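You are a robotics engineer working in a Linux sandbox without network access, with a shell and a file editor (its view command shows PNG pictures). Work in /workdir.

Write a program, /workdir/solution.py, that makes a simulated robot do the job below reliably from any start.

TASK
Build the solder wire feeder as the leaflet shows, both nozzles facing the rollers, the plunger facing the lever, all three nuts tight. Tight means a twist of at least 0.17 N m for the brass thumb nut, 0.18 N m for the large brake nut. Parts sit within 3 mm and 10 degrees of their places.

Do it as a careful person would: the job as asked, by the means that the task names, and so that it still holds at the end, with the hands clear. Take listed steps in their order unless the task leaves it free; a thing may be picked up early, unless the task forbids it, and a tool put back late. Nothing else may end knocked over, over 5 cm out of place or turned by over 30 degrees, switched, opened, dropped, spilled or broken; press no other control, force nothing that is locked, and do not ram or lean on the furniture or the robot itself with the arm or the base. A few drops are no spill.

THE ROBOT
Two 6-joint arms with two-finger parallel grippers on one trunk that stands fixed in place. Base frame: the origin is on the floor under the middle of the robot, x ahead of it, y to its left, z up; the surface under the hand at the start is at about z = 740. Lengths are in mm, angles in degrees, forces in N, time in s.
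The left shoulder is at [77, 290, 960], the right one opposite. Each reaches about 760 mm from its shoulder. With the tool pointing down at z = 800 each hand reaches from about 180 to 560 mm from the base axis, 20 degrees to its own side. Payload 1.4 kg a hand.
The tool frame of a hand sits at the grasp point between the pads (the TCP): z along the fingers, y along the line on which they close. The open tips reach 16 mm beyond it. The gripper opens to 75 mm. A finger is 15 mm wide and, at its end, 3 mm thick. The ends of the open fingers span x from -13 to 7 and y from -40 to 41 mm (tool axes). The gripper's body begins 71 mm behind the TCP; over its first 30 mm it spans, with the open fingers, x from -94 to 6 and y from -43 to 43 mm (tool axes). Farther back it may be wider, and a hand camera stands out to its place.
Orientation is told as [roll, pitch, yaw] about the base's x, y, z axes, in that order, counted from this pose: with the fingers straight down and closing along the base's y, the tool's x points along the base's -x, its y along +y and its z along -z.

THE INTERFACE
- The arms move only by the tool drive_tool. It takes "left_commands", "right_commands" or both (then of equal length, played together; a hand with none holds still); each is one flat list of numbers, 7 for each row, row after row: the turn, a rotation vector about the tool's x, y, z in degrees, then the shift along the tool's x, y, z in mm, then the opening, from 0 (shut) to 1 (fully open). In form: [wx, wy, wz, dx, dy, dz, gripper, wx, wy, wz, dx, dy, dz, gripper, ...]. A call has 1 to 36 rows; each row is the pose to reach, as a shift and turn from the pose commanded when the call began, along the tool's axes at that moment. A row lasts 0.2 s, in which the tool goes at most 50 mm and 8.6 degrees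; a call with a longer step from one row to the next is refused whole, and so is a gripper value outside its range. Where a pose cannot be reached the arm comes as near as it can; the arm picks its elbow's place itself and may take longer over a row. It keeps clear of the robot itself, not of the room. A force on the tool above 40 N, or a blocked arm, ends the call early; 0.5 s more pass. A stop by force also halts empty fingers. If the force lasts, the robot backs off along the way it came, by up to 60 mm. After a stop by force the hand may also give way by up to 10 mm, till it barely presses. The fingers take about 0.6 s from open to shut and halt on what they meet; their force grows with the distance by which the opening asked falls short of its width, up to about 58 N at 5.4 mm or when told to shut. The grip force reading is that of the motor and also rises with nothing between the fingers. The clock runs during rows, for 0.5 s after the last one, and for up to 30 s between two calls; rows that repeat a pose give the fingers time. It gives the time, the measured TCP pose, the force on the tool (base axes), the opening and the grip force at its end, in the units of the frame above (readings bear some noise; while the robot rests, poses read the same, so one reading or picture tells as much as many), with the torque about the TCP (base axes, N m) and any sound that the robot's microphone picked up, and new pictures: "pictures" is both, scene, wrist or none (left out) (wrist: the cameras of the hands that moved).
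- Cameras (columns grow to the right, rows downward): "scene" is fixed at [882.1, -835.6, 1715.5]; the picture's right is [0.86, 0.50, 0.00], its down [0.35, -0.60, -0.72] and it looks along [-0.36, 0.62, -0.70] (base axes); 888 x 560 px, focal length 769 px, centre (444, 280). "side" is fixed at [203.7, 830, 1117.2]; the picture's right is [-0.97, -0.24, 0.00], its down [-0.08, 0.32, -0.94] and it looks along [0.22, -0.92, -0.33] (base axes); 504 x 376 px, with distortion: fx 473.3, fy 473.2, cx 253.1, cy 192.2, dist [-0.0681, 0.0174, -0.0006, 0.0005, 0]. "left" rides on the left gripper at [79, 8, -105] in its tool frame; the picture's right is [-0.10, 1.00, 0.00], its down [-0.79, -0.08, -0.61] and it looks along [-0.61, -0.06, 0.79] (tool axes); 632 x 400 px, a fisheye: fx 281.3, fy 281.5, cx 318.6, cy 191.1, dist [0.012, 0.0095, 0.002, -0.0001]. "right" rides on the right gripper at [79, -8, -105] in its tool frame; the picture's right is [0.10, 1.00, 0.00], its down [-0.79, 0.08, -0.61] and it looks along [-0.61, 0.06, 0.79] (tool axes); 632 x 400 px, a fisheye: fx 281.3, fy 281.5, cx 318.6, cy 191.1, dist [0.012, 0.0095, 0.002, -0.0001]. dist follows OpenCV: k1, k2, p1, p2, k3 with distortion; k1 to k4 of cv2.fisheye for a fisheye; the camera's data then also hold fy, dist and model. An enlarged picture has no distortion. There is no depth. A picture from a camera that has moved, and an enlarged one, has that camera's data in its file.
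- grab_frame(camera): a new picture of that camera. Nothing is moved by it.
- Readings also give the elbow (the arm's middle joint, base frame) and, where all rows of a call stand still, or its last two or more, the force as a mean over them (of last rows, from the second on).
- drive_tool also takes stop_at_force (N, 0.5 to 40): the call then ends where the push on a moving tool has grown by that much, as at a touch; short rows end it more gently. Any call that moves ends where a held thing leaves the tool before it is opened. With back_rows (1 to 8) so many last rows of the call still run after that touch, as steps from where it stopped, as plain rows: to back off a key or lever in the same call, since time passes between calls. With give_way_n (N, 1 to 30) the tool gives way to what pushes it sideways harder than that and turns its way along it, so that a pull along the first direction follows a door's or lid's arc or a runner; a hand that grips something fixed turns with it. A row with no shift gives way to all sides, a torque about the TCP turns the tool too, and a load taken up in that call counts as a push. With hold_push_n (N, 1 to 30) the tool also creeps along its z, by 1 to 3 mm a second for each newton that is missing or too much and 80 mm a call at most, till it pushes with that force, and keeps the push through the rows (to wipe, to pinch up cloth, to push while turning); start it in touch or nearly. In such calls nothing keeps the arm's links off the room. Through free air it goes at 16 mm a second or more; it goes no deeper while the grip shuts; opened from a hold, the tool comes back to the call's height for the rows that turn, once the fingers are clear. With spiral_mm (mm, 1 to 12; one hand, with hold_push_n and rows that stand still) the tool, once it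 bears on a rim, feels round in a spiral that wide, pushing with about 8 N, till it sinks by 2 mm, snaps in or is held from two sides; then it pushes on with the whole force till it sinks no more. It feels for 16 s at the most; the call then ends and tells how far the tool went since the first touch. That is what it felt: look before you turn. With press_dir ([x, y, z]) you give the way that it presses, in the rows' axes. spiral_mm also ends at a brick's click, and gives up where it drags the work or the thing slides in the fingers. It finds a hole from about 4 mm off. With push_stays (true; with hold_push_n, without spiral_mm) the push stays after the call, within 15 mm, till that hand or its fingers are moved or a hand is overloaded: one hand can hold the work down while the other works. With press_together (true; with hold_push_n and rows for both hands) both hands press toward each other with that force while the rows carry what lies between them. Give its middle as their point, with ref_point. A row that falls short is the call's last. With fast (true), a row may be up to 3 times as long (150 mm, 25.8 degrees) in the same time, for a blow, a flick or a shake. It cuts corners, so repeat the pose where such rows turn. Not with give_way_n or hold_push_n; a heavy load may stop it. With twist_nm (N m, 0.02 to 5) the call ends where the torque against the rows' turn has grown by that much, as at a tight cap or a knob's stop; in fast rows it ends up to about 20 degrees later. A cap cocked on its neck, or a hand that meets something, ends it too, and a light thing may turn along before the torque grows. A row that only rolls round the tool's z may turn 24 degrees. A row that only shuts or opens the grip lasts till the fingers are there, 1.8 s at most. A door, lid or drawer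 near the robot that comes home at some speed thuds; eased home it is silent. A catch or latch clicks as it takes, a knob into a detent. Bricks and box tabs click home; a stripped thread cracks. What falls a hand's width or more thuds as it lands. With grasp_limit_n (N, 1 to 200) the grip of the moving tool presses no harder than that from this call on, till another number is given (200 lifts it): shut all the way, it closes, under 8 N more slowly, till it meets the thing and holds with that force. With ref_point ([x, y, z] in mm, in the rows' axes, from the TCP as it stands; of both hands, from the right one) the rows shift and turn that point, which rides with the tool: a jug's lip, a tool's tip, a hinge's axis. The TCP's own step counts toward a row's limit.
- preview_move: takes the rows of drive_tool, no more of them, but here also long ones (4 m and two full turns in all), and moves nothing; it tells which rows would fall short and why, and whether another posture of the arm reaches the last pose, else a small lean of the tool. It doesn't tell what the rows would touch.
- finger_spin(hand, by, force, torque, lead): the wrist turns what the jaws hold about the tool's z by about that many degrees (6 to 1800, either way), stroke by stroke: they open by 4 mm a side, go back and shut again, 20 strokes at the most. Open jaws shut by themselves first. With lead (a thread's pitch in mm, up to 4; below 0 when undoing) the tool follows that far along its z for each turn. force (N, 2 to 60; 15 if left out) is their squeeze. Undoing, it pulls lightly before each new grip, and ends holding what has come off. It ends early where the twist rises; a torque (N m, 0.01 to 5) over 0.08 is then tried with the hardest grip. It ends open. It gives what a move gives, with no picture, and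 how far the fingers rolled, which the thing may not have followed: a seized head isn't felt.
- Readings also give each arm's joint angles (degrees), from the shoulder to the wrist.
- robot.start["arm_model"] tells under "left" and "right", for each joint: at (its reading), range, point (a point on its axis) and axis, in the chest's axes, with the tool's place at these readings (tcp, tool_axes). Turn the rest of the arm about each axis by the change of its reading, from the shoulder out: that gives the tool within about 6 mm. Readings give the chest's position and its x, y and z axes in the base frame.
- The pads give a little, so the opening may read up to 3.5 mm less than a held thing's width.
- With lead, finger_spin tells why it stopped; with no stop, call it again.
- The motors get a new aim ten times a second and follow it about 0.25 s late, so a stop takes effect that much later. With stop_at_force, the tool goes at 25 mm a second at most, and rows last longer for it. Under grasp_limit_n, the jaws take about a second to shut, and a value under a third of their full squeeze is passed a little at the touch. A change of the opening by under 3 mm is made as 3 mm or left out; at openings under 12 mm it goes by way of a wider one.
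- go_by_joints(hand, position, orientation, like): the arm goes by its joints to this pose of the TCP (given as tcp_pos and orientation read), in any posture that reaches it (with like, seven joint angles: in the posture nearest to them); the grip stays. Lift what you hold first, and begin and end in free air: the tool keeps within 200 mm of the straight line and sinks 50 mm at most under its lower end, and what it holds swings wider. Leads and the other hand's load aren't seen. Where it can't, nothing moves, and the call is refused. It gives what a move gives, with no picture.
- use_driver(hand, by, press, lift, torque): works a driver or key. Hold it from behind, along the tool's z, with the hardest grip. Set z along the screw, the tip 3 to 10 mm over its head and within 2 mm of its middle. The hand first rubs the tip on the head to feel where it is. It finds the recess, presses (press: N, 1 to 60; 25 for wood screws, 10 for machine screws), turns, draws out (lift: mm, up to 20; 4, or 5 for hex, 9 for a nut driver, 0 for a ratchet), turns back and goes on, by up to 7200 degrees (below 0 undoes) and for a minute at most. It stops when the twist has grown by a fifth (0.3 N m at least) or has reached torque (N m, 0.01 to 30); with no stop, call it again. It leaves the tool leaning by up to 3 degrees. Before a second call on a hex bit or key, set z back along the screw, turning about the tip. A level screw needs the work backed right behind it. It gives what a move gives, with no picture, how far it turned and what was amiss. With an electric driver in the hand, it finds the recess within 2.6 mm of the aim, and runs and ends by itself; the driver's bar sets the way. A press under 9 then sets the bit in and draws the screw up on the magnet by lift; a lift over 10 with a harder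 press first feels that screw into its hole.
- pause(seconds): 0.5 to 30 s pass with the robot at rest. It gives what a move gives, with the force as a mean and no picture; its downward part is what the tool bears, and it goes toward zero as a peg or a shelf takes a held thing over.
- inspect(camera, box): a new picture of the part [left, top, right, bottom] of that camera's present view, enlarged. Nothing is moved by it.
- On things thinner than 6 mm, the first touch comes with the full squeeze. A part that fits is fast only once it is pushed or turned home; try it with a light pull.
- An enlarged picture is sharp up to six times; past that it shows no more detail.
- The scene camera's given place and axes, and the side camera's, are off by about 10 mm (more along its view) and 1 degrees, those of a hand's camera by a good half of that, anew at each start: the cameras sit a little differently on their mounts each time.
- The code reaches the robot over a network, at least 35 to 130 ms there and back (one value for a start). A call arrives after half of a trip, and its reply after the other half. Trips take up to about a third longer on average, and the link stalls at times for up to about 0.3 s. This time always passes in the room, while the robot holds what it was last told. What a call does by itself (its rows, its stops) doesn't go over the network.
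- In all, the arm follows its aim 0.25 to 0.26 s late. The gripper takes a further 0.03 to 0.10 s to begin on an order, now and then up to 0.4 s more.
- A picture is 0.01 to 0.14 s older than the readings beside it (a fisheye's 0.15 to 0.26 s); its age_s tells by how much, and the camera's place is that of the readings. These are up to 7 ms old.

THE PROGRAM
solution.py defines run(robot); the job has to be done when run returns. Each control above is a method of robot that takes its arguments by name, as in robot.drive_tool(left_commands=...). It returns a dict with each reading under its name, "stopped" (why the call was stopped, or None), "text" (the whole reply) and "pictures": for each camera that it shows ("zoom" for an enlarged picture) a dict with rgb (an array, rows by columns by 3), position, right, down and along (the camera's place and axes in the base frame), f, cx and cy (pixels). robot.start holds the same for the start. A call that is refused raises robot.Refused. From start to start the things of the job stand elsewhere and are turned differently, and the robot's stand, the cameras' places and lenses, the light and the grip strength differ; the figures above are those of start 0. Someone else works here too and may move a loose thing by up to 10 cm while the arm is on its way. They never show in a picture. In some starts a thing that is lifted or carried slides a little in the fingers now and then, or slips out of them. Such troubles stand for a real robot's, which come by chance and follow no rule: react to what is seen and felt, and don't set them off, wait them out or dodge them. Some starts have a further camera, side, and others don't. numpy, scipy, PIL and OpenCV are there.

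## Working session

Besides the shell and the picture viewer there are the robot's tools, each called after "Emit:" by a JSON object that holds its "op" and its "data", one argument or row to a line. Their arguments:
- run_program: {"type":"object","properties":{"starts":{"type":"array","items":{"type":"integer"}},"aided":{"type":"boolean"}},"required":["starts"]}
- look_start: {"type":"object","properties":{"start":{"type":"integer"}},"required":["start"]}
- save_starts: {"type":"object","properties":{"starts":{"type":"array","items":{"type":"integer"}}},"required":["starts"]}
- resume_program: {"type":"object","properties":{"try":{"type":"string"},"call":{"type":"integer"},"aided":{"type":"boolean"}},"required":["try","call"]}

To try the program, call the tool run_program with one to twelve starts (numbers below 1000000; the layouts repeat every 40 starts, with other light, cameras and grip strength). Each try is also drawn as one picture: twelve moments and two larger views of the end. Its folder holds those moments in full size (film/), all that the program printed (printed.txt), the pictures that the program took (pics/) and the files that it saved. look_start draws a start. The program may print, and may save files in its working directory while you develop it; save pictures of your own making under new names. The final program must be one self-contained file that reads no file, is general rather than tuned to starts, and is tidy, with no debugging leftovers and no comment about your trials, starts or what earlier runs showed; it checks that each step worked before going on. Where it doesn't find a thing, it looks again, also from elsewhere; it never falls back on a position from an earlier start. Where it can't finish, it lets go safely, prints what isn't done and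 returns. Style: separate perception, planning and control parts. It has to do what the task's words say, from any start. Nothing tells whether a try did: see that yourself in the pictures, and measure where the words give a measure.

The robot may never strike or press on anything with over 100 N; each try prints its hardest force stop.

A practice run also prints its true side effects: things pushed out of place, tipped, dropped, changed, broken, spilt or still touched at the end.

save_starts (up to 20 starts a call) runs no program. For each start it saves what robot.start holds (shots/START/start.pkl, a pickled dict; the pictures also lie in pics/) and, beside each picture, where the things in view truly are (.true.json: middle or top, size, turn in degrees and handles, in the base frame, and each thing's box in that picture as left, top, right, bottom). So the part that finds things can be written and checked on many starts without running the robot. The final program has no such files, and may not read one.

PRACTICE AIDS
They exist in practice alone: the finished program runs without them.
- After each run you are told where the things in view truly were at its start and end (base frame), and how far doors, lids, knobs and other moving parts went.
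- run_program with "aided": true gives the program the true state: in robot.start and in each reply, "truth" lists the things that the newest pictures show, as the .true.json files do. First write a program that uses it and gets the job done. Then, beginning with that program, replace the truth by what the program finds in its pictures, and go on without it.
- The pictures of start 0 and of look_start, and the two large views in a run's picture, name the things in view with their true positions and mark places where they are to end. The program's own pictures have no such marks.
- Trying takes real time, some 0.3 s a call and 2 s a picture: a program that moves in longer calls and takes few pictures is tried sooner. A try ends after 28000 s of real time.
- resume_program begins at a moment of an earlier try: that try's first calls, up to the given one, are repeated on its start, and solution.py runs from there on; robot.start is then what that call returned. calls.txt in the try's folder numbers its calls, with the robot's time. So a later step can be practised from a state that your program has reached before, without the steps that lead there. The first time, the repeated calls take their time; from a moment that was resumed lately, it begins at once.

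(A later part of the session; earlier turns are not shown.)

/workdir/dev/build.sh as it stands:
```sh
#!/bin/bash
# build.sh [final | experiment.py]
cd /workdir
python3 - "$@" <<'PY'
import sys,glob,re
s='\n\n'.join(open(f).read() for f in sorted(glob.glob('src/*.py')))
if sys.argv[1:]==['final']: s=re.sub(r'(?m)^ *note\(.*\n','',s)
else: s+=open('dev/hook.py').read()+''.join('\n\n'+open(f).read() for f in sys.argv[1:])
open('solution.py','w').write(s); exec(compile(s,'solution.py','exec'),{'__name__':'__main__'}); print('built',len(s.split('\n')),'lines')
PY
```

```bash
cd /workdir; cat src/f_planning.py; cat src/e_world.py
```

```text
# =============================================================================
# Planning: views, grips, and the way of a part to its seat
# =============================================================================

CRUISE = DECK + 85          # height of the fingertips, or of what they hold, on the way
TILTS = (0, 10, 20, 30, 38, 46)
FINGERTIP = np.array([2.0, 0.0, 16.0])


def view_pose(arm, point, distance, turn=0.0):
    """A tool pose from which the camera sees a point clear of the fingers, as steeply as the arm allows."""
    target = apply(arm.mount, distance * np.array([0, -0.32, 0.947]))
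    for tilt in (0, 8, 16, 24, 32, 40):
        tool = shift(*point) @ pointing(bearing(arm.side, point) + turn, tilt) @ shift(*-target)
        tool[0, 3], tool[2, 3] = max(tool[0, 3], 230), max(tool[2, 3], CRUISE + 20)
        if arm.room_at(tool) > 1 and tool[0, 3] < 500:
            break
    return tool


def park_pose(arm):
    return shift(*shoulder(arm.side)) @ rot_z(50 * arm.side) @ shift(260, 0, 20) @ DOWN


@cache
def hand_points(opening):
    """Points on the fingers' ends, and on the rest of the hand."""
    levels, backs, thicknesses = np.array(FINGER_SECTIONS)[::-1].T

    def finger(heights, step):
        return [(x, side * (opening / 2 + share * np.interp(z, levels, thicknesses)), z)
                for z in heights for back in [np.interp(z, levels, backs)]
                for x in np.linspace(back, 6.7, int((6.7 - back) / step) + 2) for share in (0.3, 1) for side in (1, -1)]

    palm = itertools.product(range(-94, 7, 12), range(-48, 49, 12), [-66])
    camera = itertools.product((68, 80, 92, 104), range(-24, 25, 12), (-132, -96))
    return np.array(finger(np.arange(16, -12, -3.0), 4)), np.array([*finger(range(-14, -60, -8), 10), *palm, *camera])


class Terrain:
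    """A map of heights. Beyond the known things, where the leaflet stands, it rises steeply."""

    CORNER = np.array([0, -800])

    def __init__(self, world, without=None):
        patches = []
        if world.cover_rests is not None:
            patches.append((COVER_RESTS, apply(world.cover_rests, block((-52, 52), (-22, 22), (0, 1)))))
        for thing in world.standing():
            solids = [apply(world.pose(thing), solid.points) for solid in thing.kind.shape.solids]
            patches += [(TABLE if thing is without else points[:, 2].max(), points) for points in solids]
        beyond = np.ones((1600, 1000), np.uint8)
        self._fill(beyond, np.vstack([block((0, 400), (-800, 800), (0, 1))] + [points for _, points in patches]), 0)
        heights = TABLE + 2 * np.maximum(cv2.distanceTransform(beyond, cv2.DIST_L2, 5) - 22, 0)
        floors = [apply(world.pose(tray), block((-113, 113), (-88, 88), (0, 1))) for tray in world.trays if tray.known]
        for top, points in sorted(patches, key=lambda patch: patch[0]):
            while floors and top > TABLE + TRAY.top + 1.5:
                self._fill(heights, floors.pop(), TRAY_FLOOR)
            self._fill(heights, points, top)
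        self.tight, self.roomy = (cv2.dilate(heights, cv2.getStructuringElement(cv2.MORPH_ELLIPSE, (size, size)))
                                  for size in (3, 13))

    def _cells(self, points):
        return np.clip(np.rint(points[..., :2] - self.CORNER), 0, (999, 1599)).astype(np.int32)

    def _fill(self, layer, points, value):
        cv2.fillConvexPoly(layer, cv2.convexHull(self._cells(points)), float(value))

    def headroom(self, layer, points):
        cells = self._cells(points)
        return (points[..., 2] - layer[cells[..., 1], cells[..., 0]]).min(-1)

    def hand_cost(self, tools, opening):
        """Nothing for a hand well clear of all, a little for a tight spot, infinite for a collision."""
        ends, rest = hand_points(opening)
        costs = [np.zeros(0)]
        for first in range(0, len(tools), 1000):
            low, high = (apply(tools[first:first + 1000], points) for points in (ends, rest))
            free = (self.headroom(self.tight, low) > 0.4) & (self.headroom(self.roomy, high) > 4)
            costs.append(np.where(free, np.clip(0.1 * (1 - self.headroom(self.roomy, low)), 0, 0.5), np.inf))
        return np.concatenate(costs)


@dataclass(eq=False)
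class Grip:
    tool: np.ndarray            # in the part's frame
    width: float
    cost: float


def grips(width, tip, yaws=(0,), x=0.0, roll=0.0, cost=0.0):
    """Grips of one width, the fingertips at a height on the part, with every tilt of the hand."""
    return [Grip(rot_z(yaw) @ shift(x, 0, tip + 4.6 * np.sin(np.radians(tilt))) @ rot_x(roll) @ pointing(0, tilt)
                 @ shift(*-FINGERTIP), width, cost + ((tilt - 8) / 36) ** 2) for yaw in yaws for tilt in TILTS]


COVER_GRIPS = (-4, 0, 0), (0.8, 0, 0.5), (-4.6, 6, 0.3), (-4.6, -6, 0.3), (-4.6, 11, 0.9), (-4.6, -11, 0.9)
GRIPS = {
    DRIVE: grips(28, 2.5, range(0, 90, 15)),
    LEVER: grips(13.6, 2) + grips(6, 10.5, range(0, 180, 15), cost=0.5),
    SPRING: grips(14, 10.5, (0, 180)) + grips(22, 10.5, (90, 270), cost=0.1),
    PINCH: grips(27, 2.5),
    GUIDE: grips(12, 10.5, (0, 180)) + grips(12, 13, (0, 180), cost=0.1) + grips(12, 15, (0, 180), cost=0.2),
    SLEEVE: grips(15, 11),
    COVER: [grip for x in (0, -20, -68) for tip, roll, cost in COVER_GRIPS
            for grip in grips(56, tip, x=x, roll=roll, cost=cost - x / 120)],
    BRASS_NUT: grips(25, 5),
    DISC: grips(40, 2),
    SPOOL: grips(52, 18),
    COLLAR: grips(22, 2),
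    BRAKE_NUT: grips(34, 5),
}


def posture_cost(arm, terrain, tools, opening):
    """How awkward each tool pose is, with the way straight up from it; infinite where it cannot be had."""
    lifted = tools.copy()
    lifted[:, 2, 3] = np.maximum(tools[:, 2, 3] + 30, (tools[:, 2, 3] > DECK + 10) * (DECK + 88))
    room = np.minimum(arm.room_at(tools), arm.room_at(lifted))
    cost = 0.8 * np.clip(1 - room / 14, 0, 1) ** 2 + 0.2 * (arm.joints_for(tools)[:, 5] / 100) ** 2
    cost[room < 2] = np.inf
    cost[room >= 2] += terrain.hand_cost(tools[room >= 2], opening)
    return cost


def likenesses(kind):
    """The turns that leave a part the same."""
    return rot_z(np.arange(0, 360, kind.symmetry or 10))


def alike(pose, model, kind):
    """A part's pose, turned to that one of its like poses which is nearest to the model."""
    turn = yaw_of(inv(pose) @ model)
    return pose @ rot_z(turn - wrap(turn, kind.symmetry) if kind.symmetry else turn)


def resting_places(world, terrain, thing):
    """Poses on the bare table and in the trays where a part can be set down to be taken anew."""
    kind = thing.kind
    room = cv2.distanceTransform(world.bare.astype(np.uint8), cv2.DIST_L2, 3) * 5
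    spots = [spot for spot in world.ground[::8, ::8][room[::8, ::8] > 35] if 220 < spot[0] < 520 and abs(spot[1]) < 260]
    for tray in world.trays:
        if tray.known:
            spots += [(*apply(world.pose(tray), (x, y, 0))[:2], TRAY_FLOOR) for x in (-60, 0, 60) for y in (-45, 0, 45)]
    yaws = np.arange(0, kind.symmetry or 1, 30 if kind is not COVER else 15)
    places = np.array([shift(*spot) @ rot_z(yaw) for spot in spots for yaw in yaws]).reshape(-1, 4, 4)
    size = kind.shape.points[:, :2].max(0) + 8
    floor = np.array(list(itertools.product(*[np.linspace(-s, s, int(s / 4) + 2) for s in size], [1.0])))
    return places[terrain.headroom(terrain.roomy, apply(places, floor)) > 0]


@dataclass(eq=False)
class Leg:
    """One carry of a part. Of the part's like poses, start and end are those that suit the grip."""
    arm: "Arm"
    grip: Grip
    start: np.ndarray
    end: np.ndarray
    final: bool
    cost: float


def plan_leg(world, terrain, thing, step, pose):
    """The first carry on the cheapest way of a part from a pose to its seat, by way of resting places if need be."""
    turns = likenesses(thing.kind)
    options = list(itertools.product(world.arms, GRIPS[thing.kind]))
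    ends = np.array([pose, world.pose(world.housing) @ step.seat])
    leg = None
    for staged in (False, True):
        places = np.vstack([ends, resting_places(world, terrain, thing)]) if staged else ends
        poses = (places[:, None] @ turns).reshape(-1, 4, 4)
        costs = np.array([posture_cost(arm, terrain, poses @ grip.tool, grip.width + 7) + grip.cost / 2 + 1
                          for arm, grip in options]).reshape(len(options), len(places), len(turns))
        best = costs.min(2)
        to_go = np.where(np.arange(len(places)) == 1, 0, np.inf)
        for _ in range(3):
            to_go[2:] = (best + (best + to_go).min(1)[:, None]).min(0)[2:]
        total = best[:, :1] + best + to_go
        option, place = np.unravel_index(total.argmin(), total.shape)
        if np.isfinite(total.min()):
            start, end = (places[k] @ turns[costs[option, k].argmin()] for k in (0, place))
            leg = Leg(*options[option], start, end, place == 1, total.min())
        if total.min() < 4 or np.isinf(best[:, :2]).all(0).any():
            break
    return leg


def plan_put_back(world, leg, thing):
    """Where to set down a part that sits badly in the fingers: if it can be, where it came from."""
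    terrain = Terrain(world, thing)
    places = np.vstack([leg.start[None], resting_places(world, terrain, thing)])
    poses = (places[:, None] @ likenesses(thing.kind)).reshape(-1, 4, 4)
    cost = posture_cost(leg.arm, terrain, poses @ inv(leg.arm.grasp), leg.grip.width + 7)
    return poses[(cost + norm((poses - leg.start)[:, :3, 3], axis=1) / 300).argmin()]


@dataclass(eq=False)
class Pull:
    """A stroke of the shut fingers, from the tool pose start to end, that leaves a part at outcome."""
    arm: "Arm"
    start: np.ndarray
    end: np.ndarray
    outcome: np.ndarray
    cost: float


def hook_poses(arm, edge, way):
    """Tool poses at which the shut fingers, going one way, just touch the cover's top edge."""
    tools = np.array([pointing(bearing(arm.side, edge), lean) @ rot_z(spin)
                      for lean in (20, 28, 35, 41, 46, 50) for spin in (-105, -80, -45, 0, 45, 80, 105)])
    for tool, points in zip(tools, apply(tools, hand_points(0)[0])):
        level = points[:, 2].min() + 9
        points = points[points[:, 2] <= level]
        tool[:3, 3] = edge - (*points[(points @ way).argmax(), :2], level)
    return tools


def plan_pull(world, terrain, thing, step):
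    """How to swing one end of the cover toward the robot, on its rest, so that a hand can reach it."""
    pose, crowded, pulls = alike(world.pose(thing), rot_z(-90), COVER), Terrain(world), []
    for end, angle in itertools.product((1, -1), (8, 14, 20, 26)):
        outcome = pose @ shift(-35 * end) @ rot_z(-angle * end) @ shift(35 * end)
        if (abs((inv(world.cover_rests) @ outcome)[1, 3]) > 16
                or terrain.headroom(terrain.tight, apply(outcome, COVER.shape.samples[:, :3])) < -3):
            continue
        leg = plan_leg(world, terrain, thing, step, outcome)
        before, after = (apply(p, (68 * end, 28, COVER.top)) for p in (pose, outcome))
        for arm in world.arms if leg else ():
            tools = hook_poses(arm, before, after - before)
            starts, ends = shift(*8 * pose[:3, 1]) @ tools, shift(*after - before) @ tools
            cost = posture_cost(arm, crowded, starts, 0) + posture_cost(arm, terrain, ends, 0)
            best = cost.argmin()
            if np.isfinite(cost[best]):
                pulls.append(Pull(arm, starts[best], ends[best], outcome, leg.cost + 0.8 + cost[best] / 3 + angle / 40))
    return min(pulls, key=lambda pull: pull.cost, default=None)


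@dataclass(eq=False)
class Stroke:
    """How a hand turns a nut: from the nut's pose start, clockwise by span."""
    arm: "Arm"
    grip: Grip
    start: np.ndarray
    span: float


def free_turn(arm, terrain, pose, tool, opening):
    """For each 5 degrees of a clockwise turn from a pose: how much farther the hand can go on from there."""
    poses = pose @ rot_z(-np.arange(0, 360, 5))
    free = np.isfinite(posture_cost(arm, terrain, poses @ tool, opening)) & (arm.room_at(poses @ tool) > 5)
    return poses, 5 * np.array([max(np.roll(free, -k).argmin() - 1, 0) for k in range(len(free))])


def plan_stroke(world, thing, step):
    terrain, seat, strokes = Terrain(world, thing), world.pose(world.housing) @ step.seat, []
    for arm, grip in itertools.product(world.arms, GRIPS[thing.kind]):
        poses, spans = free_turn(arm, terrain, seat, grip.tool, grip.width + 12)
        strokes.append(Stroke(arm, grip, poses[spans.argmax()], spans.max()))
    return max(strokes, key=lambda s: s.span / (1 + s.grip.cost) - norm((s.arm.tool - seat)[:3, 3]) / 30)


def swing(side, start, goal):
    """Tool poses along an arc about the shoulder, the hand turning evenly."""
    def coordinates(tool):
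        x, y, z = apply(tool, np.negative(HAND)) - shoulder(side)
        heading = np.degrees(np.arctan2(y, x))
        return np.r_[heading, np.hypot(x, y), z, Rotation.from_matrix((rot_z(-heading) @ tool @ DOWN)[:3, :3]).as_euler("xyz", True)]

    def pose(heading, out, z, roll, pitch, yaw):
        return (shift(*shoulder(side)) @ rot_z(heading) @ shift(out, 0, z)
                @ rot_z(yaw) @ rot_y(pitch) @ rot_x(roll) @ DOWN @ shift(*HAND))

    first, last = coordinates(start), coordinates(goal)
    rough = np.array([pose(*row) for row in np.linspace(first, last, 11)])
    steps = to_twist(inv(rough[:-1]) @ rough[1:])
    count = int(10 * max(norm(steps[:, :3], axis=1).max() / 35, norm(steps[:, 3:], axis=1).max() / 6.3)) + 1
    return [pose(*row) for row in np.linspace(first, last, count + 1)[1:]]
# =============================================================================
# Perception: where the things are, and how the arms' readings err
# =============================================================================

WORKSPACE = (170, 790), (-620, 620)


class Thing:
    def __init__(self, kind, slot):
        self.kind = kind
        self.slot = slot        # its x, y, z and yaw in the world's state
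        self.known = False
        self.seat = None        # its pose on the housing, once it is fitted


class World:
    """A Kalman filter over the things' places and each arm's joint offsets and camera mount."""

    ARM_SPREAD = (0.8, 0.8, 0.8, 2.5, 2.5, 2.5, 3, 3, 6, 0.5, 0.5, 0.5)

    def __init__(self, arms):
        kinds = [BASE, TRAY, TRAY] + [step.kind for step in LEAFLET]
        self.arms = arms
        self.things = [Thing(kind, 12 * len(arms) + 4 * k + np.arange(4)) for k, kind in enumerate(kinds)]
        self.housing, self.trays, self.parts = self.things[0], self.things[1:3], self.things[3:]
        self.covariance = np.diag(np.square(self.ARM_SPREAD * len(arms) + (0.0,) * 4 * len(kinds)))
        self.state = np.zeros(len(self.covariance))
        for k, arm in enumerate(arms):
            arm.errors = self.state[12 * k:12 * k + 12]
        self.cover_rests = None
        self.ground = np.stack(np.meshgrid(*[np.arange(*span, 5.0) for span in WORKSPACE], TABLE), -1)[:, :, 0]
        self.bare = np.zeros(self.ground.shape[:2], bool)

    def pose(self, thing, state=None):
        if thing.seat is not None:
            return self.pose(self.housing, state) @ thing.seat
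        x, y, z, yaw = (self.state if state is None else state)[thing.slot]
        return shift(x, y, z) @ rot_z(yaw)

    def put(self, thing, pose, across, up, yaw):
        """Set a thing's place anew, with its spread."""
        thing.known, thing.seat = True, None
        self.state[thing.slot] = *pose[:3, 3], yaw_of(pose)
        self.covariance[thing.slot] = self.covariance[:, thing.slot] = 0
        self.loosen(thing, across, up, yaw)

    def loosen(self, thing, across, up, yaw):
        self.covariance[thing.slot, thing.slot] += np.square([across, across, up, yaw])

    def standing(self):
        return [thing for thing in self.things if thing.known and all(arm.held is not thing for arm in self.arms)]

    def blockers(self, arm, subject, housing=None):
        """All that can hide the subject from the arm's camera; housing is its pose there, if just seen."""
        view, tool = inv(arm.camera), inv(arm.mount)
        housing = view @ self.pose(self.housing) if housing is None else housing
        found = gripper_blockers(tool, arm.opening, 0.6 if subject is arm.held else 1.2)
        if arm.held not in (None, subject):
            found.append((arm.held.kind.shape, tool @ arm.grasp, 1.5))
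        for thing in self.standing():
            if thing is not subject and thing.kind is not TRAY:
                pose = view @ self.pose(thing) if thing.seat is None else housing @ thing.seat
                found.append((thing.kind.shape, pose, 1.0 if subject is self.housing else -0.7))
        return found

    def _expect(self, predict):
        """A pose that follows from the state, its slopes and its covariance."""
        guess = predict(self.state)
        slopes = to_twist(inv(guess) @ [predict(self.state + step) for step in 0.01 * np.eye(len(self.state))]).T / 0.01
        return guess, slopes, slopes @ self.covariance @ slopes.T

    def _learn(self, predict, fit, noise):
        guess, slopes, spread = self._expect(predict)
        gain = self.covariance @ slopes.T @ inv(np.eye(6) + fit.information @ (spread + noise))
        self.state += gain @ (fit.information @ to_twist(inv(guess) @ fit.pose) + fit.pull)
        self.covariance -= gain @ fit.information @ slopes @ self.covariance
        self.covariance = (self.covariance + self.covariance.T) / 2 + 1e-4 * np.eye(len(self.state))

    def _seen_by(self, arm, thing):
        return lambda state: inv(arm.camera_with(state[12 * self.arms.index(arm):][:12])) @ self.pose(thing, state)

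    def _noise(self, thing, pose):
        own = spread_of(0.6, 0.6, 0.15, 0.15) if thing is self.housing else spread_of(1.2, 1.2, 1.0, 1.0)
        return own + carried(spread_of(0.2, 0.004 * norm(pose[:3, 3]), 0.1, 0.1), pose)

    def sight_fingers(self, arm):
        """Learn from the fingers' outline how the camera sits on the hand."""
        def predict(state):
            return inv(arm.given_mount @ from_twist(state[12 * self.arms.index(arm):][6:12]))

        shape = finger_outline(arm.opening)
        guess, _, spread = self._expect(predict)
        fit = locate([arm.look(apply(guess, shape.points))], shape, [guess], 1.5 * spread, tries=300)
        if fit.support > 0.7:
            self._learn(predict, fit, spread_of(0.1, 0.1, 0.1, 0.1))
        return fit.support > 0.7

    def sight(self, arm, thing):
        """Look at a thing where it is expected. Gives its pose as this arm sees it now, or None."""
        predict, shape, picture = self._seen_by(arm, thing), thing.kind.shape, None
        for across, yaw, tries in ((0.2, 0.1, 8), (6, 4, 200)) if thing is self.housing else ((1, 2, 20), (5, 12, 150)):
            self.loosen(thing, across, 0, yaw)
            guess, _, spread = self._expect(predict)
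            picture = picture or arm.look(apply(guess, shape.points), 22)
            doubt = 2 * (spread + self._noise(thing, guess))
            fit = locate([picture], shape, [guess], doubt, self.blockers(arm, thing), tries)
            if fit.support > (0.72 if tries < 100 else 0.6) and fit.count > 40:
                self._learn(predict, fit, self._noise(thing, guess))
                return arm.camera @ fit.pose
        return None

    def sight_held(self, arm, doubt):
        """Measure how the held part sits in the fingers. Gives the picture, or None if it is not seen."""
        shape, guess = arm.held.kind.shape, inv(arm.mount) @ arm.grasp
        picture = arm.look(apply(guess, shape.points), 28)
        for spread, tries in ((doubt, 12), ((4, 0.7, 4, 2, 12, 3), 200)):
            middle = shift(*-apply(arm.grasp, (0, 0, arm.held.kind.top))) @ arm.grasp
            spread = carried(np.diag(np.square(spread)), middle) + spread_of(0, 0, 0, spread[4])
            fit = locate([picture], shape, [guess], spread, self.blockers(arm, arm.held), tries)
            if fit.support > (0.7 if tries < 100 else 0.55) and fit.count > 40:
                spin = 0 if arm.held.kind.symmetry else yaw_of(inv(guess) @ fit.pose)
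                arm.grasp = arm.mount @ fit.pose @ rot_z(-spin)
                return picture
        return None

    def sight_seated(self, arm, thing, seat, rise=3.0):
        """A part's pose on the housing, looked for at its seat and above it; None if it is not there."""
        housing = self.sight(arm, self.housing)
        if housing is None:
            return None
        housing, shape = inv(arm.camera) @ housing, thing.kind.shape
        guesses = [housing @ seat @ shift(z=z) for z in np.arange(0, rise, 4.0)]
        picture = arm.look(np.vstack([apply(guess, shape.points) for guess in guesses]), 14)
        fit = locate([picture], shape, guesses, spread_of(0.7, 2, 1.5, 2), self.blockers(arm, thing, housing), 25)
        return inv(housing) @ fit.pose if fit.support > 0.55 and fit.count > 30 else None

    def discover(self, arm, picture, wanted):
        """Search a picture for the wanted things, and check each find in a closer one."""
        for kind in dict.fromkeys(thing.kind for thing in wanted):
            floor = {BASE: DECK, TRAY: TABLE, COVER: COVER_RESTS}.get(kind, TRAY_FLOOR)
            plane = inv(arm.camera) @ shift(z=floor)
            for place in scan(picture, kind, plane, *WORKSPACE, 8):
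                missing = [thing for thing in wanted if thing.kind is kind and not thing.known]
                if missing:
                    x, y = (arm.camera @ plane @ place)[:2, 3]
                    self._confirm(arm, picture, missing[0], shift(x, y, floor) @ rot_z(yaw_of(place)))

    def _confirm(self, arm, picture, thing, place):
        kind, predict = thing.kind, self._seen_by(arm, thing)
        rivals = [other for other in self.standing() if other in (self.trays if kind is TRAY else self.parts)]
        if any(norm(self.pose(other)[:2, 3] - place[:2, 3]) < (150 if kind is TRAY else 13) for other in rivals):
            return
        self.put(thing, place, 8, 0.3 if kind in (BASE, TRAY) else 6 if kind is COVER else 2, 5)
        thing.known = False
        guess, _, spread = self._expect(predict)
        doubt, blockers = 1.5 * (spread + self._noise(thing, guess)), self.blockers(arm, thing)
        turns = rot_z(np.array({360: (0, 180), 90: (0, 18, 36, 54, 72)}.get(kind.symmetry, (0,))))
        fit = locate([picture], kind.shape, guess @ turns, doubt, blockers, 200 if kind is BASE else 30)
        if fit.support < 0.5:
            return
        closer = arm.look(apply(fit.pose, kind.shape.points), 12)
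        fit = locate([closer], kind.shape, fit.pose @ turns, doubt / 2, blockers, 100 if kind is BASE else 30)
        spots = closer.project(apply(fit.pose, [(*spot, kind.top) for spot in kind.spots]))
        whole = len(Outline(closer, kind.shape, fit.pose))
        if fit.support > 0.68 and fit.count > max(0.5 * whole, 30) and closer.has_colour(spots, kind.colour).any():
            thing.known = True
            self.state[thing.slot[3]] += yaw_of(inv(guess) @ fit.pose)
            self.loosen(thing, 100, 0, 30)
            self._learn(predict, fit, 4 * self._noise(thing, guess))
            if kind is COVER and self.cover_rests is None:
                self.cover_rests = self.pose(thing)

    def map_ground(self, arm, picture):
        """Note where the picture shows the table's own colour."""
        pixels = picture.project(apply(inv(arm.camera), self.ground))
        shown = picture.shows(pixels)
        for thing in self.standing():
            local = apply(inv(self.pose(thing)), self.ground)[..., :2]
            shown &= (np.abs(local) > thing.kind.shape.points[:, :2].max(0)).any(-1)
        if shown.any():
            colours = picture.colours(pixels) + 1
            tint = colours / colours.sum(-1, keepdims=True)
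            self.bare |= shown & (norm(tint - np.median(tint[shown], axis=0), axis=-1) < 0.045)
```

```bash
cd /workdir; cat src/b_models.py; dev/build.sh
```

```text
# =============================================================================
# Models: the feeder as the leaflet shows it, and the gripper
# =============================================================================

def pin(x, y, radius, height, tip, taper):
    return Solid(turned([(radius, 0), (radius, height - taper), (tip, height)], x, y))


def square(half, z, x=0.0, y=0.0):
    return np.array([(x + a * half, y + b * half, z) for a, b in ((1, 1), (-1, 1), (-1, -1), (1, -1))])


# The housing's frame lies in the middle of its deck, x pointing away from the spool stud.
HOUSING = Shape(
    Solid(block((-125, 125), (-52, 52), (-32, -4), 4.0), weight=0.3),
    Solid(block((-123, 123), (-50, 50), (-4, 0), 1.0), weight=0.6),
    pin(-88, 20, 3.92, 60.2, 2.85, 1.5),
    pin(-24, -18, 2.92, 40, 2, 1.5),
    pin(106, 18, 2.92, 40, 2, 1.5),
    pin(-1, 14.5, 2.6, 12, 1.4, 2),
    pin(81, 14.5, 3, 14, 1.8, 2),
    *[pin(x, y, 2, 9, 0.8, 2) for x, y in ((1, 0), (11, 0), (69, 0), (79, 0), (-4, 35), (8, 35))],
    Solid(turned([(7, 0), (7, 7.4), (6.4, 8)], 40, -14.5), crease=50),
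    Solid(np.vstack([square(h, z, 40, -14.5) for h, z in ((3.5, 8), (3.5, 23), (2, 25))]), crease=20),
    *[Mark(circle(2.95, 0.2, x, y)) for x in (-116, 116) for y in (-43, 43)],
)


def ring(radius, height, *rims):
    return Shape(Solid(turned([(radius, 0), (radius, height)])), *[Mark(circle(r, height)) for r in rims])


def thumb_nut(radius, hub, bore):
    return Shape(Solid(turned([(radius, 5.9), (radius, 14)]), crease=100, weight=0.3),
                 Solid(turned([(radius - 0.9, 14), (radius - 0.9, 15)]), weight=0),
                 Solid(turned([(hub, 0), (hub, 5.9)]), weight=0.5),
                 Mark(circle(radius - 0.9, 15)), Mark(circle(bore, 15), weight=2))


@dataclass(eq=False)
class Kind:
    """A sort of part. Its frame lies in the middle of its underside."""
    name: str
    shape: Shape
    top: float                  # height of its top face
    symmetry: float             # turn after which it looks the same, 0 if round
    colour: tuple               # ranges of hue, saturation and value on its top face
    spots: tuple                # where on the top face that colour is


def around(radius):
    return (radius, 0), (0, radius), (-radius, 0), (0, -radius)


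ANY_HUE = (0, 360)
BASE = Kind("housing", HOUSING, 0, 360, (ANY_HUE, (0, 0.35), (0.1, 1)), around(30))
DRIVE = Kind("drive roller", Shape(
    Solid(turned([(13.5, 0), (14, 0.5), (14, 6), (13, 7)]), weight=0.6),
    Solid(turned([(13, 7), (14, 8), (14, 13.5), (13.5, 14)]), weight=0.6),
    Mark(square(3.85, 14), weight=2)), 14, 90, (ANY_HUE, (0, 0.3), (0.15, 1)), around(9))
LEVER = Kind("pinch lever", Shape(
    Solid(block((-49.85, 49.85), (-6.8, 6.8), (0.2, 7.85))), Solid(turned([(3, 8), (3, 22), (1.5, 25.2)])),
    Mark(circle(3.6, 8, -41)), Mark(circle(3.6, 8, 41))), 8, 180, ((15, 60), (0.3, 1), (0.3, 1)), around(5))
PINCH = Kind("pinch roller", ring(13.5, 14, 8, 3.3), 14, 0, (ANY_HUE, (0, 0.5), (0, 0.55)), around(11))
SPRING = Kind("spring block", Shape(
    Solid(block((-11, 11), (-7, 7), (0, 20))),
    Solid(apply(shift(0, 0, 4) @ rot_x(90), turned([(3.4, 7), (3.4, 9)])), weight=0),
    Solid(apply(shift(0, 0, 4) @ rot_x(90), turned([(3, 9), (3, 11.5), (2.5, 12)])))),
    20, 360, ((-20, 15), (0.3, 1), (0.2, 1)), around(4))
GUIDE = Kind("wire guide", Shape(
    Solid(block((-10, 10), (-6, 6), (0, 22))),
    Solid(apply(shift(0, 0, 15) @ rot_y(90), turned([(2.8, 10), (2.8, 13), (1.2, 20)]))),
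    Mark(apply(shift(0, 0, 15) @ rot_y(-90), circle(2.1, 10.2)), (-1, 0, 0))),
    22, 360, ((195, 240), (0.3, 1), (0.3, 1)), around(3.5))
SLEEVE = Kind("spacer sleeve", ring(7.5, 27, 3.4), 27, 0, (ANY_HUE, (0, 0.25), (0.45, 1)), around(5.4))
COVER = Kind("cover", Shape(
    Solid(block((-79, 79), (-28, 28), (0, 5))), Mark(circle(4, 5, -65, -18)), Mark(circle(4, 5, 65, 18))),
    5, 180, ((20, 80), (0.15, 0.9), (0.2, 1)), around(18))
BRASS_NUT = Kind("brass nut", thumb_nut(12.36, 7, 3.35), 15, 0, ((20, 75), (0.15, 1), (0.15, 1)), around(7.5))
DISC = Kind("brake disc", ring(20, 9, 4.5), 9, 0, ((0, 45), (0.2, 0.9), (0.15, 1)), around(12))
SPOOL = Kind("spool", Shape(
    Solid(turned([(26, 0), (26, 2)]), weight=0.6), Solid(turned([(22, 2), (22, 30)]), crease=100, weight=0.3),
    Solid(turned([(26, 30), (26, 32)])), Mark(circle(20, 32.35)), Mark(circle(4.75, 32))),
    32, 0, ((50, 100), (0.2, 1), (0.3, 1)), around(23))
COLLAR = Kind("pressure collar", ring(11, 10, 4.5), 10, 0, (ANY_HUE, (0, 0.25), (0.35, 1)), around(7.7))
BRAKE_NUT = Kind("brake nut", thumb_nut(16.8, 8.3, 4.35), 15, 0, (ANY_HUE, (0, 0.45), (0, 0.65)), around(10))
TRAY = Kind("tray", Shape(
    Solid(np.vstack([turned([(8, 0.5), (8, 9)], x, y) for x in (-111, 111) for y in (-86, 86)]), crease=100)),
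    9, 180, (ANY_HUE, (0, 1), (0, 1)), around(50))

TABLE, TRAY_FLOOR, COVER_RESTS, DECK = 740.0, 744.0, 752.0, 774.0


@dataclass(eq=False)
class Step:
    """One part of the leaflet."""
    kind: Kind
    seat: np.ndarray            # its place in the housing's frame
    entry: float                # how far above that it meets the tips of its pins
    pitch: float = 0.0          # of the thread, for a nut


LEAFLET = (
    Step(DRIVE, shift(40, -14.5, 8), 17),
    Step(LEVER, shift(40, 14.5, 0), 14),
    Step(SPRING, shift(2, 35, 0), 9),
    Step(PINCH, shift(40, 14.5, 8), 17),
    Step(GUIDE, shift(6, 0, 0), 9),
    Step(GUIDE, shift(74, 0, 0) @ rot_z(180), 9),
    Step(SLEEVE, shift(-24, -18, 0), 40),
    Step(SLEEVE, shift(106, 18, 0), 40),
    Step(COVER, shift(41, 0, 27), 13),
    Step(BRASS_NUT, shift(-24, -18, 32), 8, 1.0),
    Step(BRASS_NUT, shift(106, 18, 32), 8, 1.0),
    Step(DISC, shift(-88, 20, 0), 60),
    Step(SPOOL, shift(-88, 20, 9), 51),
    Step(COLLAR, shift(-88, 20, 41), 19),
    Step(BRAKE_NUT, shift(-88, 20, 51), 9, 1.25),
)

# The hand in the tool's frame. A finger's sections: z, x of its back edge, thickness.
FINGER_SECTIONS = ((16, -4.2, 2.8), (1.7, -17.1, 5.3), (-11.6, -29.1, 7.6), (-30.3, -47, 15.2), (-48, -72, 23),
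                   (-54, -94, 26), (-80, -94, 28))
FINGERS = {side: Shape(*[Solid([(x, side * y, z) for z, back, thick in pair for x in (6.8, back) for y in (0, thick)])
                         for pair in zip(FINGER_SECTIONS, FINGER_SECTIONS[1:])]) for side in (1, -1)}
PALM = Shape(Solid(block((-94, 6), (-45, 45), (-200, -68))))
CAMERA_BODY = Shape(Solid(block((68, 104), (-24, 24), (-132, -96))))


def finger_outline(opening):
    """The fingers' silhouette as the hand's own camera sees it."""
    line = np.array([(7.03, 15.18, -30.29), (6.73, 7.59, -11.59), (6.57, 2.76, 16.0), (5.76, 0.1, 16.09),
                     (-4.33, 0, 15.83), (-17.13, 0, 1.66), (-40.76, 1.63, -24.52)]) + (0, opening / 2, 0)
    return Shape(*[Mark(line * (1, side, 1), (0.7, 0, -0.7), closed=False) for side in (1, -1)])


def gripper_blockers(tool, opening, margin):
    return [(FINGERS[side], tool @ shift(0, side * opening / 2), margin) for side in FINGERS] + [(PALM, tool, margin)]
built 1692 lines
```

Emit:
{"op": "run_program", "data": {
  "starts": [0,2,3,4,5,7]
}}

```text
start 0: the program ran to its end; ended at 1122 s after 698 calls; force stops 0; side effects: none; picture: runs/021_start0/film.png
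truly, at the start (base frame, mm): feeder housing middle [373.0, -12.0, 787.0], turned 158.0 degrees; drive roller middle [333.0, -257.0, 751.0], turned -82.0 degrees; pinch lever middle [452.0, -276.0, 756.0], turned -82.0 degrees; pinch roller middle [341.0, -316.0, 751.0], turned -82.0 degrees; spring block middle [465.0, -390.0, 754.0], turned -82.0 degrees; wire guide middle [396.0, -253.0, 755.0], turned 8.0 degrees; wire guide middle [405.0, -322.0, 755.0], turned 8.0 degrees; spacer sleeve middle [349.0, -375.0, 757.0], turned -82.0 degrees; spacer sleeve middle [355.0, -420.0, 757.0], turned -82.0 degrees; amber roller cover middle [564.0, -52.0, 754.0], turned -94.0 degrees; brake disc middle [450.0, 274.0, 748.0], turned -81.0 degrees; small solder spool middle [538.0, 357.0, 760.0], turned -81.0 degrees; pressure collar middle [461.0, 205.0, 749.0], turned -81.0 degrees; brass thumb nut middle [551.0, 275.0, 751.0], turned 99.0 degrees; brass thumb nut middle [561.0, 216.0, 751.0], turned 99.0 degrees; large brake nut middle [439.0, 343.0, 751.0], turned 99.0 degrees
truly, at the end (base frame, mm): feeder housing middle [373.0, -12.0, 787.0], turned 158.0 degrees; drive roller middle [341.0, 16.0, 789.0], turned -22.0 degrees; pinch lever middle [330.0, -11.0, 786.0], turned -22.0 degrees; pinch roller middle [331.0, -11.0, 789.0], turned -34.0 degrees; spring block middle [357.0, -46.0, 784.0], turned -22.0 degrees; wire guide middle [309.0, 13.0, 785.0], turned -22.0 degrees; wire guide middle [363.0, -8.0, 785.0], turned 158.0 degrees; spacer sleeve middle [268.0, 10.0, 787.0], turned -13.0 degrees; spacer sleeve middle [402.0, -5.0, 787.0], turned -22.0 degrees; amber roller cover middle [336.0, 4.0, 803.0], turned 158.0 degrees; brake disc middle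 [447.0, -64.0, 778.0], turned -121.0 degrees; small solder spool middle [447.0, -64.0, 799.0], turned -132.0 degrees; pressure collar middle [447.0, -64.0, 820.0], turned -112.0 degrees; brass thumb nut middle [402.0, -4.0, 813.0], turned 29.0 degrees; brass thumb nut middle [268.0, 11.0, 813.0], turned 31.0 degrees; large brake nut middle [447.0, -64.0, 832.0], turned 19.0 degrees
the spring block is not in its place; trying again
the pinch roller is not where it was; trying again

start 2: the program crashed; ended at 658 s after 405 calls; force stops 0; side effects: none; picture: runs/021_start2/film.png
truly, at the start (base frame, mm): feeder housing middle [506.0, -28.0, 787.0], turned 67.0 degrees; drive roller middle [424.0, -256.0, 751.0], turned -107.0 degrees; pinch lever middle [525.0, -323.0, 756.0], turned -107.0 degrees; pinch roller middle [407.0, -313.0, 751.0], turned -107.0 degrees; spring block middle [488.0, -433.0, 754.0], turned -107.0 degrees; wire guide middle [483.0, -279.0, 755.0], turned -17.0 degrees; wire guide middle [462.0, -346.0, 755.0], turned -17.0 degrees; spacer sleeve middle [389.0, -370.0, 757.0], turned -107.0 degrees; spacer sleeve middle [376.0, -413.0, 757.0], turned -107.0 degrees; amber roller cover middle [671.0, -69.0, 754.0], turned -85.0 degrees; brake disc middle [517.0, 322.0, 748.0], turned -92.0 degrees; small solder spool middle [620.0, 386.0, 760.0], turned -92.0 degrees; pressure collar middle [514.0, 252.0, 749.0], turned -92.0 degrees; brass thumb nut middle [616.0, 303.0, 751.0], turned 88.0 degrees; brass thumb nut middle [614.0, 243.0, 751.0], turned 88.0 degrees; large brake nut middle [520.0, 392.0, 751.0], turned 88.0 degrees
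truly, at the end (base frame, mm): feeder housing middle [506.0, -28.0, 787.0], turned 67.0 degrees; drive roller middle [535.0, 3.0, 789.0], turned -113.0 degrees; pinch lever middle [509.0, 14.0, 786.0], turned -113.0 degrees; pinch roller middle [509.0, 13.0, 789.0], turned -111.0 degrees; spring block middle [477.0, -14.0, 784.0], turned 68.0 degrees; wire guide middle [533.0, 36.0, 785.0], turned -113.0 degrees; wire guide middle [511.0, -18.0, 785.0], turned 67.0 degrees; spacer sleeve middle [513.0, -57.0, 787.0], turned -72.0 degrees; spacer sleeve middle [531.0, 77.0, 787.0], turned -59.0 degrees; amber roller cover middle [522.0, 8.0, 803.0], turned -113.0 degrees; brake disc middle [517.0, 322.0, 748.0], turned -92.0 degrees; small solder spool middle [620.0, 386.0, 760.0], turned -92.0 degrees; pressure collar middle [514.0, 252.0, 749.0], turned -92.0 degrees; brass thumb nut middle [750.0, -55.0, 747.0], turned 91.0 degrees; brass thumb nut middle [614.0, 243.0, 751.0], turned 88.0 degrees; large brake nut middle [520.0, 392.0, 751.0], turned 88.0 degrees
the cover has been moved; trying again
the brass nut is not in its place; trying again
no hand can take the brass nut where it lies; trying again
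no hand can take the brass nut where it lies; trying again
no hand can take the brass nut where it lies; trying again
no hand can take the brass nut where it lies; trying again
no hand can take the brass nut where it lies; trying again
no hand can take the brass nut where it lies; trying again
no hand can take the brass nut where it lies; trying again
no hand can take the brass nut where it lies; trying again
no hand can take the brass nut where it lies; trying again
Traceback (most recent call last):
  File "solution.py", line 1687, in run
    (experiment if 'experiment' in globals() else _run)(_Robot(robot))
    ~~~~~~~~~~~~~~~~~~~~~~~~~~~~~~~~~~~~~~~~~~~~~~~~~~~^^^^^^^^^^^^^^^
  File "solution.py", line 1574, in run
    fitter.fit(step)
    ~~~~~~~~~~^^^^^^
  File "solution.py", line 1672, in _fit_step
    return _fit(self, step)
  File "solution.py", line 1567, in fit
    raise Setback(f"the {thing.kind.name} could not be fitted")
<run_path>.Setback: the brass nut could not be fitted

start 3: the program crashed; ended at 1380 s after 926 calls; force stops 0; side effects: none; picture: runs/021_start3/film.png
truly, at the start (base frame, mm): feeder housing middle [451.0, 15.0, 787.0], turned 109.0 degrees; drive roller middle [380.0, -234.0, 751.0], turned -77.0 degrees; pinch lever middle [501.0, -242.0, 756.0], turned -77.0 degrees; pinch roller middle [394.0, -293.0, 751.0], turned -77.0 degrees; spring block middle [525.0, -355.0, 754.0], turned -77.0 degrees; wire guide middle [443.0, -225.0, 755.0], turned 13.0 degrees; wire guide middle [459.0, -293.0, 755.0], turned 13.0 degrees; spacer sleeve middle [408.0, -351.0, 757.0], turned -77.0 degrees; spacer sleeve middle [418.0, -395.0, 757.0], turned -77.0 degrees; amber roller cover middle [625.0, -51.0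, 754.0], turned -92.0 degrees; brake disc middle [505.0, 397.0, 748.0], turned -115.0 degrees; small solder spool middle [624.0, 416.0, 760.0], turned -115.0 degrees; pressure collar middle [475.0, 333.0, 749.0], turned -115.0 degrees; brass thumb nut middle [589.0, 340.0, 751.0], turned 65.0 degrees; brass thumb nut middle [563.0, 286.0, 751.0], turned 65.0 degrees; large brake nut middle [535.0, 460.0, 751.0], turned 65.0 degrees
truly, at the end (base frame, mm): feeder housing middle [451.0, 15.0, 787.0], turned 109.0 degrees; drive roller middle [452.0, 57.0, 789.0], turned -71.0 degrees; pinch lever middle [425.0, 48.0, 786.0], turned -71.0 degrees; pinch roller middle [394.0, -293.0, 751.0], turned -77.0 degrees; spring block middle [363.0, -11.0, 749.0], turned 113.0 degrees; wire guide middle [443.0, -225.0, 755.0], turned 13.0 degrees; wire guide middle [459.0, -293.0, 755.0], turned 13.0 degrees; spacer sleeve middle [408.0, -351.0, 757.0], turned -77.0 degrees; spacer sleeve middle [418.0, -395.0, 757.0], turned -77.0 degrees; amber roller cover middle [625.0, -51.0, 754.0], turned -92.0 degrees; brake disc middle [505.0, 397.0, 748.0], turned -115.0 degrees; small solder spool middle [624.0, 416.0, 760.0], turned -115.0 degrees; pressure collar middle [475.0, 333.0, 749.0], turned -115.0 degrees; brass thumb nut middle [589.0, 340.0, 751.0], turned 65.0 degrees; brass thumb nut middle [563.0, 286.0, 751.0], turned 65.0 degrees; large brake nut middle [535.0, 460.0, 751.0], turned 65.0 degrees
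the spring block is not in its place; trying again
the spring block does not go onto its place; trying again
the spring block is not in its place; trying again
the spring block is not where it was; trying again
the spring block is nowhere to be seen; trying again
the spring block is not where it was; trying again
the spring block is nowhere to be seen; trying again
the spring block is nowhere to be seen; trying again
the spring block is not where it was; trying again
the spring block is nowhere to be seen; trying again
Traceback (most recent call last):
  File "solution.py", line 1687, in run
    (experiment if 'experiment' in globals() else _run)(_Robot(robot))
    ~~~~~~~~~~~~~~~~~~~~~~~~~~~~~~~~~~~~~~~~~~~~~~~~~~~^^^^^^^^^^^^^^^
  File "solution.py", line 1574, in run
    fitter.fit(step)
    ~~~~~~~~~~^^^^^^
  File "solution.py", line 1672, in _fit_step
    return _fit(self, step)
  File "solution.py", line 1567, in fit
    raise Setback(f"the {thing.kind.name} could not be fitted")
<run_path>.Setback: the spring block could not be fitted

start 4: the program crashed; ended at 3219 s after 2320 calls; force stops 0; side effects: none; picture: runs/021_start4/film.png
truly, at the start (base frame, mm): feeder housing middle [430.0, 104.0, 787.0], turned -85.0 degrees; drive roller middle [459.0, -162.0, 751.0], turned -105.0 degrees; pinch lever middle [561.0, -227.0, 756.0], turned -105.0 degrees; pinch roller middle [443.0, -220.0, 751.0], turned -105.0 degrees; spring block middle [528.0, -337.0, 754.0], turned -105.0 degrees; wire guide middle [518.0, -184.0, 755.0], turned -15.0 degrees; wire guide middle [500.0, -251.0, 755.0], turned -15.0 degrees; spacer sleeve middle [427.0, -278.0, 757.0], turned -105.0 degrees; spacer sleeve middle [415.0, -321.0, 757.0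], turned -105.0 degrees; amber roller cover middle [543.0, 98.0, 754.0], turned -87.0 degrees; brake disc middle [332.0, 398.0, 748.0], turned -82.0 degrees; small solder spool middle [421.0, 480.0, 760.0], turned -82.0 degrees; pressure collar middle [341.0, 329.0, 749.0], turned -82.0 degrees; brass thumb nut middle [433.0, 397.0, 751.0], turned 98.0 degrees; brass thumb nut middle [441.0, 338.0, 751.0], turned 98.0 degrees; large brake nut middle [322.0, 468.0, 751.0], turned 98.0 degrees
truly, at the end (base frame, mm): feeder housing middle [431.0, 104.0, 787.0], turned -85.0 degrees; drive roller middle [420.0, 63.0, 789.0], turned -86.0 degrees; pinch lever middle [448.0, 65.0, 786.0], turned -85.0 degrees; pinch roller middle [448.0, 65.0, 789.0], turned -93.0 degrees; spring block middle [463.0, 105.0, 784.0], turned -85.0 degrees; wire guide middle [437.0, 35.0, 785.0], turned 95.0 degrees; wire guide middle [432.0, 94.0, 785.0], turned -85.0 degrees; spacer sleeve middle [411.0, 126.0, 787.0], turned -71.0 degrees; spacer sleeve middle [458.0, 0.0, 787.0], turned -62.0 degrees; amber roller cover middle [434.0, 63.0, 803.0], turned -85.0 degrees; brake disc middle [332.0, 398.0, 748.0], turned -82.0 degrees; small solder spool middle [421.0, 480.0, 760.0], turned -82.0 degrees; pressure collar middle [341.0, 329.0, 749.0], turned -82.0 degrees; brass thumb nut middle [139.0, 162.0, 53.0], turned 167.0 degrees; brass thumb nut middle [411.0, 127.0, 813.0], turned 31.0 degrees; large brake nut middle [322.0, 468.0, 751.0], turned 98.0 degrees
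no hand can take the wire guide where it lies; trying again
the brass nut is not in its place; trying again
the brass nut is nowhere to be seen; trying again
the brass nut is nowhere to be seen; trying again
the brass nut is nowhere to be seen; trying again
the brass nut is nowhere to be seen; trying again
the brass nut is nowhere to be seen; trying again
the brass nut is nowhere to be seen; trying again
the brass nut is nowhere to be seen; trying again
the brass nut is nowhere to be seen; trying again
the brass nut is nowhere to be seen; trying again
Traceback (most recent call last):
  File "solution.py", line 1687, in run
    (experiment if 'experiment' in globals() else _run)(_Robot(robot))
    ~~~~~~~~~~~~~~~~~~~~~~~~~~~~~~~~~~~~~~~~~~~~~~~~~~~^^^^^^^^^^^^^^^
  File "solution.py", line 1574, in run
    fitter.fit(step)
    ~~~~~~~~~~^^^^^^
  File "solution.py", line 1672, in _fit_step
    return _fit(self, step)
  File "solution.py", line 1567, in fit
    raise Setback(f"the {thing.kind.name} could not be fitted")
<run_path>.Setback: the brass nut could not be fitted

start 5: the program ran to its end; ended at 1180 s after 733 calls; force stops 0; side effects: none; picture: runs/021_start5/film.png
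truly, at the start (base frame, mm): feeder housing middle [389.0, -88.0, 787.0], turned -92.0 degrees; drive roller middle [323.0, -342.0, 751.0], turned -85.0 degrees; pinch lever middle [442.0, -367.0, 756.0], turned -85.0 degrees; pinch roller middle [328.0, -402.0, 751.0], turned -85.0 degrees; spring block middle [449.0, -481.0, 754.0], turned -85.0 degrees; wire guide middle [386.0, -341.0, 755.0], turned 5.0 degrees; wire guide middle [392.0, -411.0, 755.0], turned 5.0 degrees; spacer sleeve middle [334.0, -461.0, 757.0], turned -85.0 degrees; spacer sleeve middle [338.0, -506.0, 757.0], turned -85.0 degrees; amber roller cover middle [544.0, -148.0, 754.0], turned -92.0 degrees; brake disc middle [347.0, 269.0, 748.0], turned -92.0 degrees; small solder spool middle [449.0, 334.0, 760.0], turned -92.0 degrees; pressure collar middle [345.0, 199.0, 749.0], turned -92.0 degrees; brass thumb nut middle [446.0, 251.0, 751.0], turned 88.0 degrees; brass thumb nut middle [445.0, 191.0, 751.0], turned 88.0 degrees; large brake nut middle [349.0, 339.0, 751.0], turned 88.0 degrees
truly, at the end (base frame, mm): feeder housing middle [389.0, -88.0, 787.0], turned -92.0 degrees; drive roller middle [373.0, -127.0, 789.0], turned -2.0 degrees; pinch lever middle [402.0, -128.0, 786.0], turned -93.0 degrees; pinch roller middle [402.0, -128.0, 789.0], turned -46.0 degrees; spring block middle [421.0, -91.0, 784.0], turned -92.0 degrees; wire guide middle [389.0, -99.0, 785.0], turned -92.0 degrees; wire guide middle [386.0, -157.0, 785.0], turned 88.0 degrees; spacer sleeve middle [403.0, -195.0, 787.0], turned -35.0 degrees; spacer sleeve middle [372.0, -64.0, 787.0], turned -7.0 degrees; amber roller cover middle [388.0, -130.0, 803.0], turned -93.0 degrees; brake disc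 middle [412.0, 0.0, 778.0], turned -123.0 degrees; small solder spool middle [412.0, -1.0, 799.0], turned -142.0 degrees; pressure collar middle [413.0, 0.0, 820.0], turned -115.0 degrees; brass thumb nut middle [372.0, -63.0, 813.0], turned -157.0 degrees; brass thumb nut middle [403.0, -194.0, 813.0], turned 26.0 degrees; large brake nut middle [412.0, -1.0, 832.0], turned 9.0 degrees

start 7: the program crashed; ended at 2360 s after 1381 calls; force stops 0; side effects: none; picture: runs/021_start7/film.png
truly, at the start (base frame, mm): feeder housing middle [494.0, 27.0, 787.0], turned 24.0 degrees; drive roller middle [487.0, -216.0, 751.0], turned -53.0 degrees; pinch lever middle [601.0, -174.0, 756.0], turned -53.0 degrees; pinch roller middle [523.0, -263.0, 751.0], turned -53.0 degrees; spring block middle [668.0, -267.0, 754.0], turned -53.0 degrees; wire guide middle [541.0, -182.0, 755.0], turned 37.0 degrees; wire guide middle [583.0, -238.0, 755.0], turned 37.0 degrees; spacer sleeve middle [559.0, -311.0, 757.0], turned -53.0 degrees; spacer sleeve middle [586.0, -347.0, 757.0], turned -53.0 degrees; amber roller cover middle [689.0, 94.0, 754.0], turned -100.0 degrees; brake disc middle [474.0, 341.0, 748.0], turned -64.0 degrees; small solder spool middle [533.0, 446.0, 760.0], turned -64.0 degrees; pressure collar middle [504.0, 278.0, 749.0], turned -64.0 degrees; brass thumb nut middle [570.0, 372.0, 751.0], turned 116.0 degrees; brass thumb nut middle [596.0, 318.0, 751.0], turned 116.0 degrees; large brake nut middle [443.0, 404.0, 751.0], turned 116.0 degrees
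truly, at the end (base frame, mm): feeder housing middle [494.0, 27.0, 787.0], turned 24.0 degrees; drive roller middle [537.0, 30.0, 789.0], turned 25.0 degrees; pinch lever middle [524.0, 57.0, 786.0], turned 24.0 degrees; pinch roller middle [524.0, 57.0, 789.0], turned -18.0 degrees; spring block middle [481.0, 61.0, 784.0], turned -156.0 degrees; wire guide middle [557.0, 55.0, 785.0], turned -156.0 degrees; wire guide middle [504.0, 31.0, 785.0], turned 24.0 degrees; spacer sleeve middle [584.0, 86.0, 787.0], turned -30.0 degrees; spacer sleeve middle [479.0, 1.0, 787.0], turned -19.0 degrees; amber roller cover middle [532.0, 44.0, 803.0], turned 24.0 degrees; brake disc middle [474.0, 341.0, 748.0], turned -64.0 degrees; small solder spool middle [533.0, 446.0, 760.0], turned -64.0 degrees; pressure collar middle [504.0, 278.0, 749.0], turned -64.0 degrees; brass thumb nut middle [480.0, 0.0, 813.0], turned 38.0 degrees; brass thumb nut middle [596.0, 88.0, 814.0], turned 46.0 degrees; large brake nut middle [443.0, 404.0, 751.0], turned 116.0 degrees
the drive roller is not where it was; trying again
the spring block is not in its place; trying again
the fingers met something on their way down; trying again
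the brass nut is not in its place; trying again
the brass nut is nowhere to be seen; trying again
the brass nut is nowhere to be seen; trying again
the brass nut is nowhere to be seen; trying again
the brass nut is nowhere to be seen; trying again
the brass nut is nowhere to be seen; trying again
the brass nut is nowhere to be seen; trying again
the brass nut is nowhere to be seen; trying again
the brass nut is nowhere to be seen; trying again
the brass nut is nowhere to be seen; trying again
Traceback (most recent call last):
  File "solution.py", line 1687, in run
    (experiment if 'experiment' in globals() else _run)(_Robot(robot))
    ~~~~~~~~~~~~~~~~~~~~~~~~~~~~~~~~~~~~~~~~~~~~~~~~~~~^^^^^^^^^^^^^^^
  File "solution.py", line 1574, in run
    fitter.fit(step)
    ~~~~~~~~~~^^^^^^
  File "solution.py", line 1672, in _fit_step
    return _fit(self, step)
  File "solution.py", line 1567, in fit
    raise Setback(f"the {thing.kind.name} could not be fitted")
<run_path>.Setback: the brass nut could not be fitted
```

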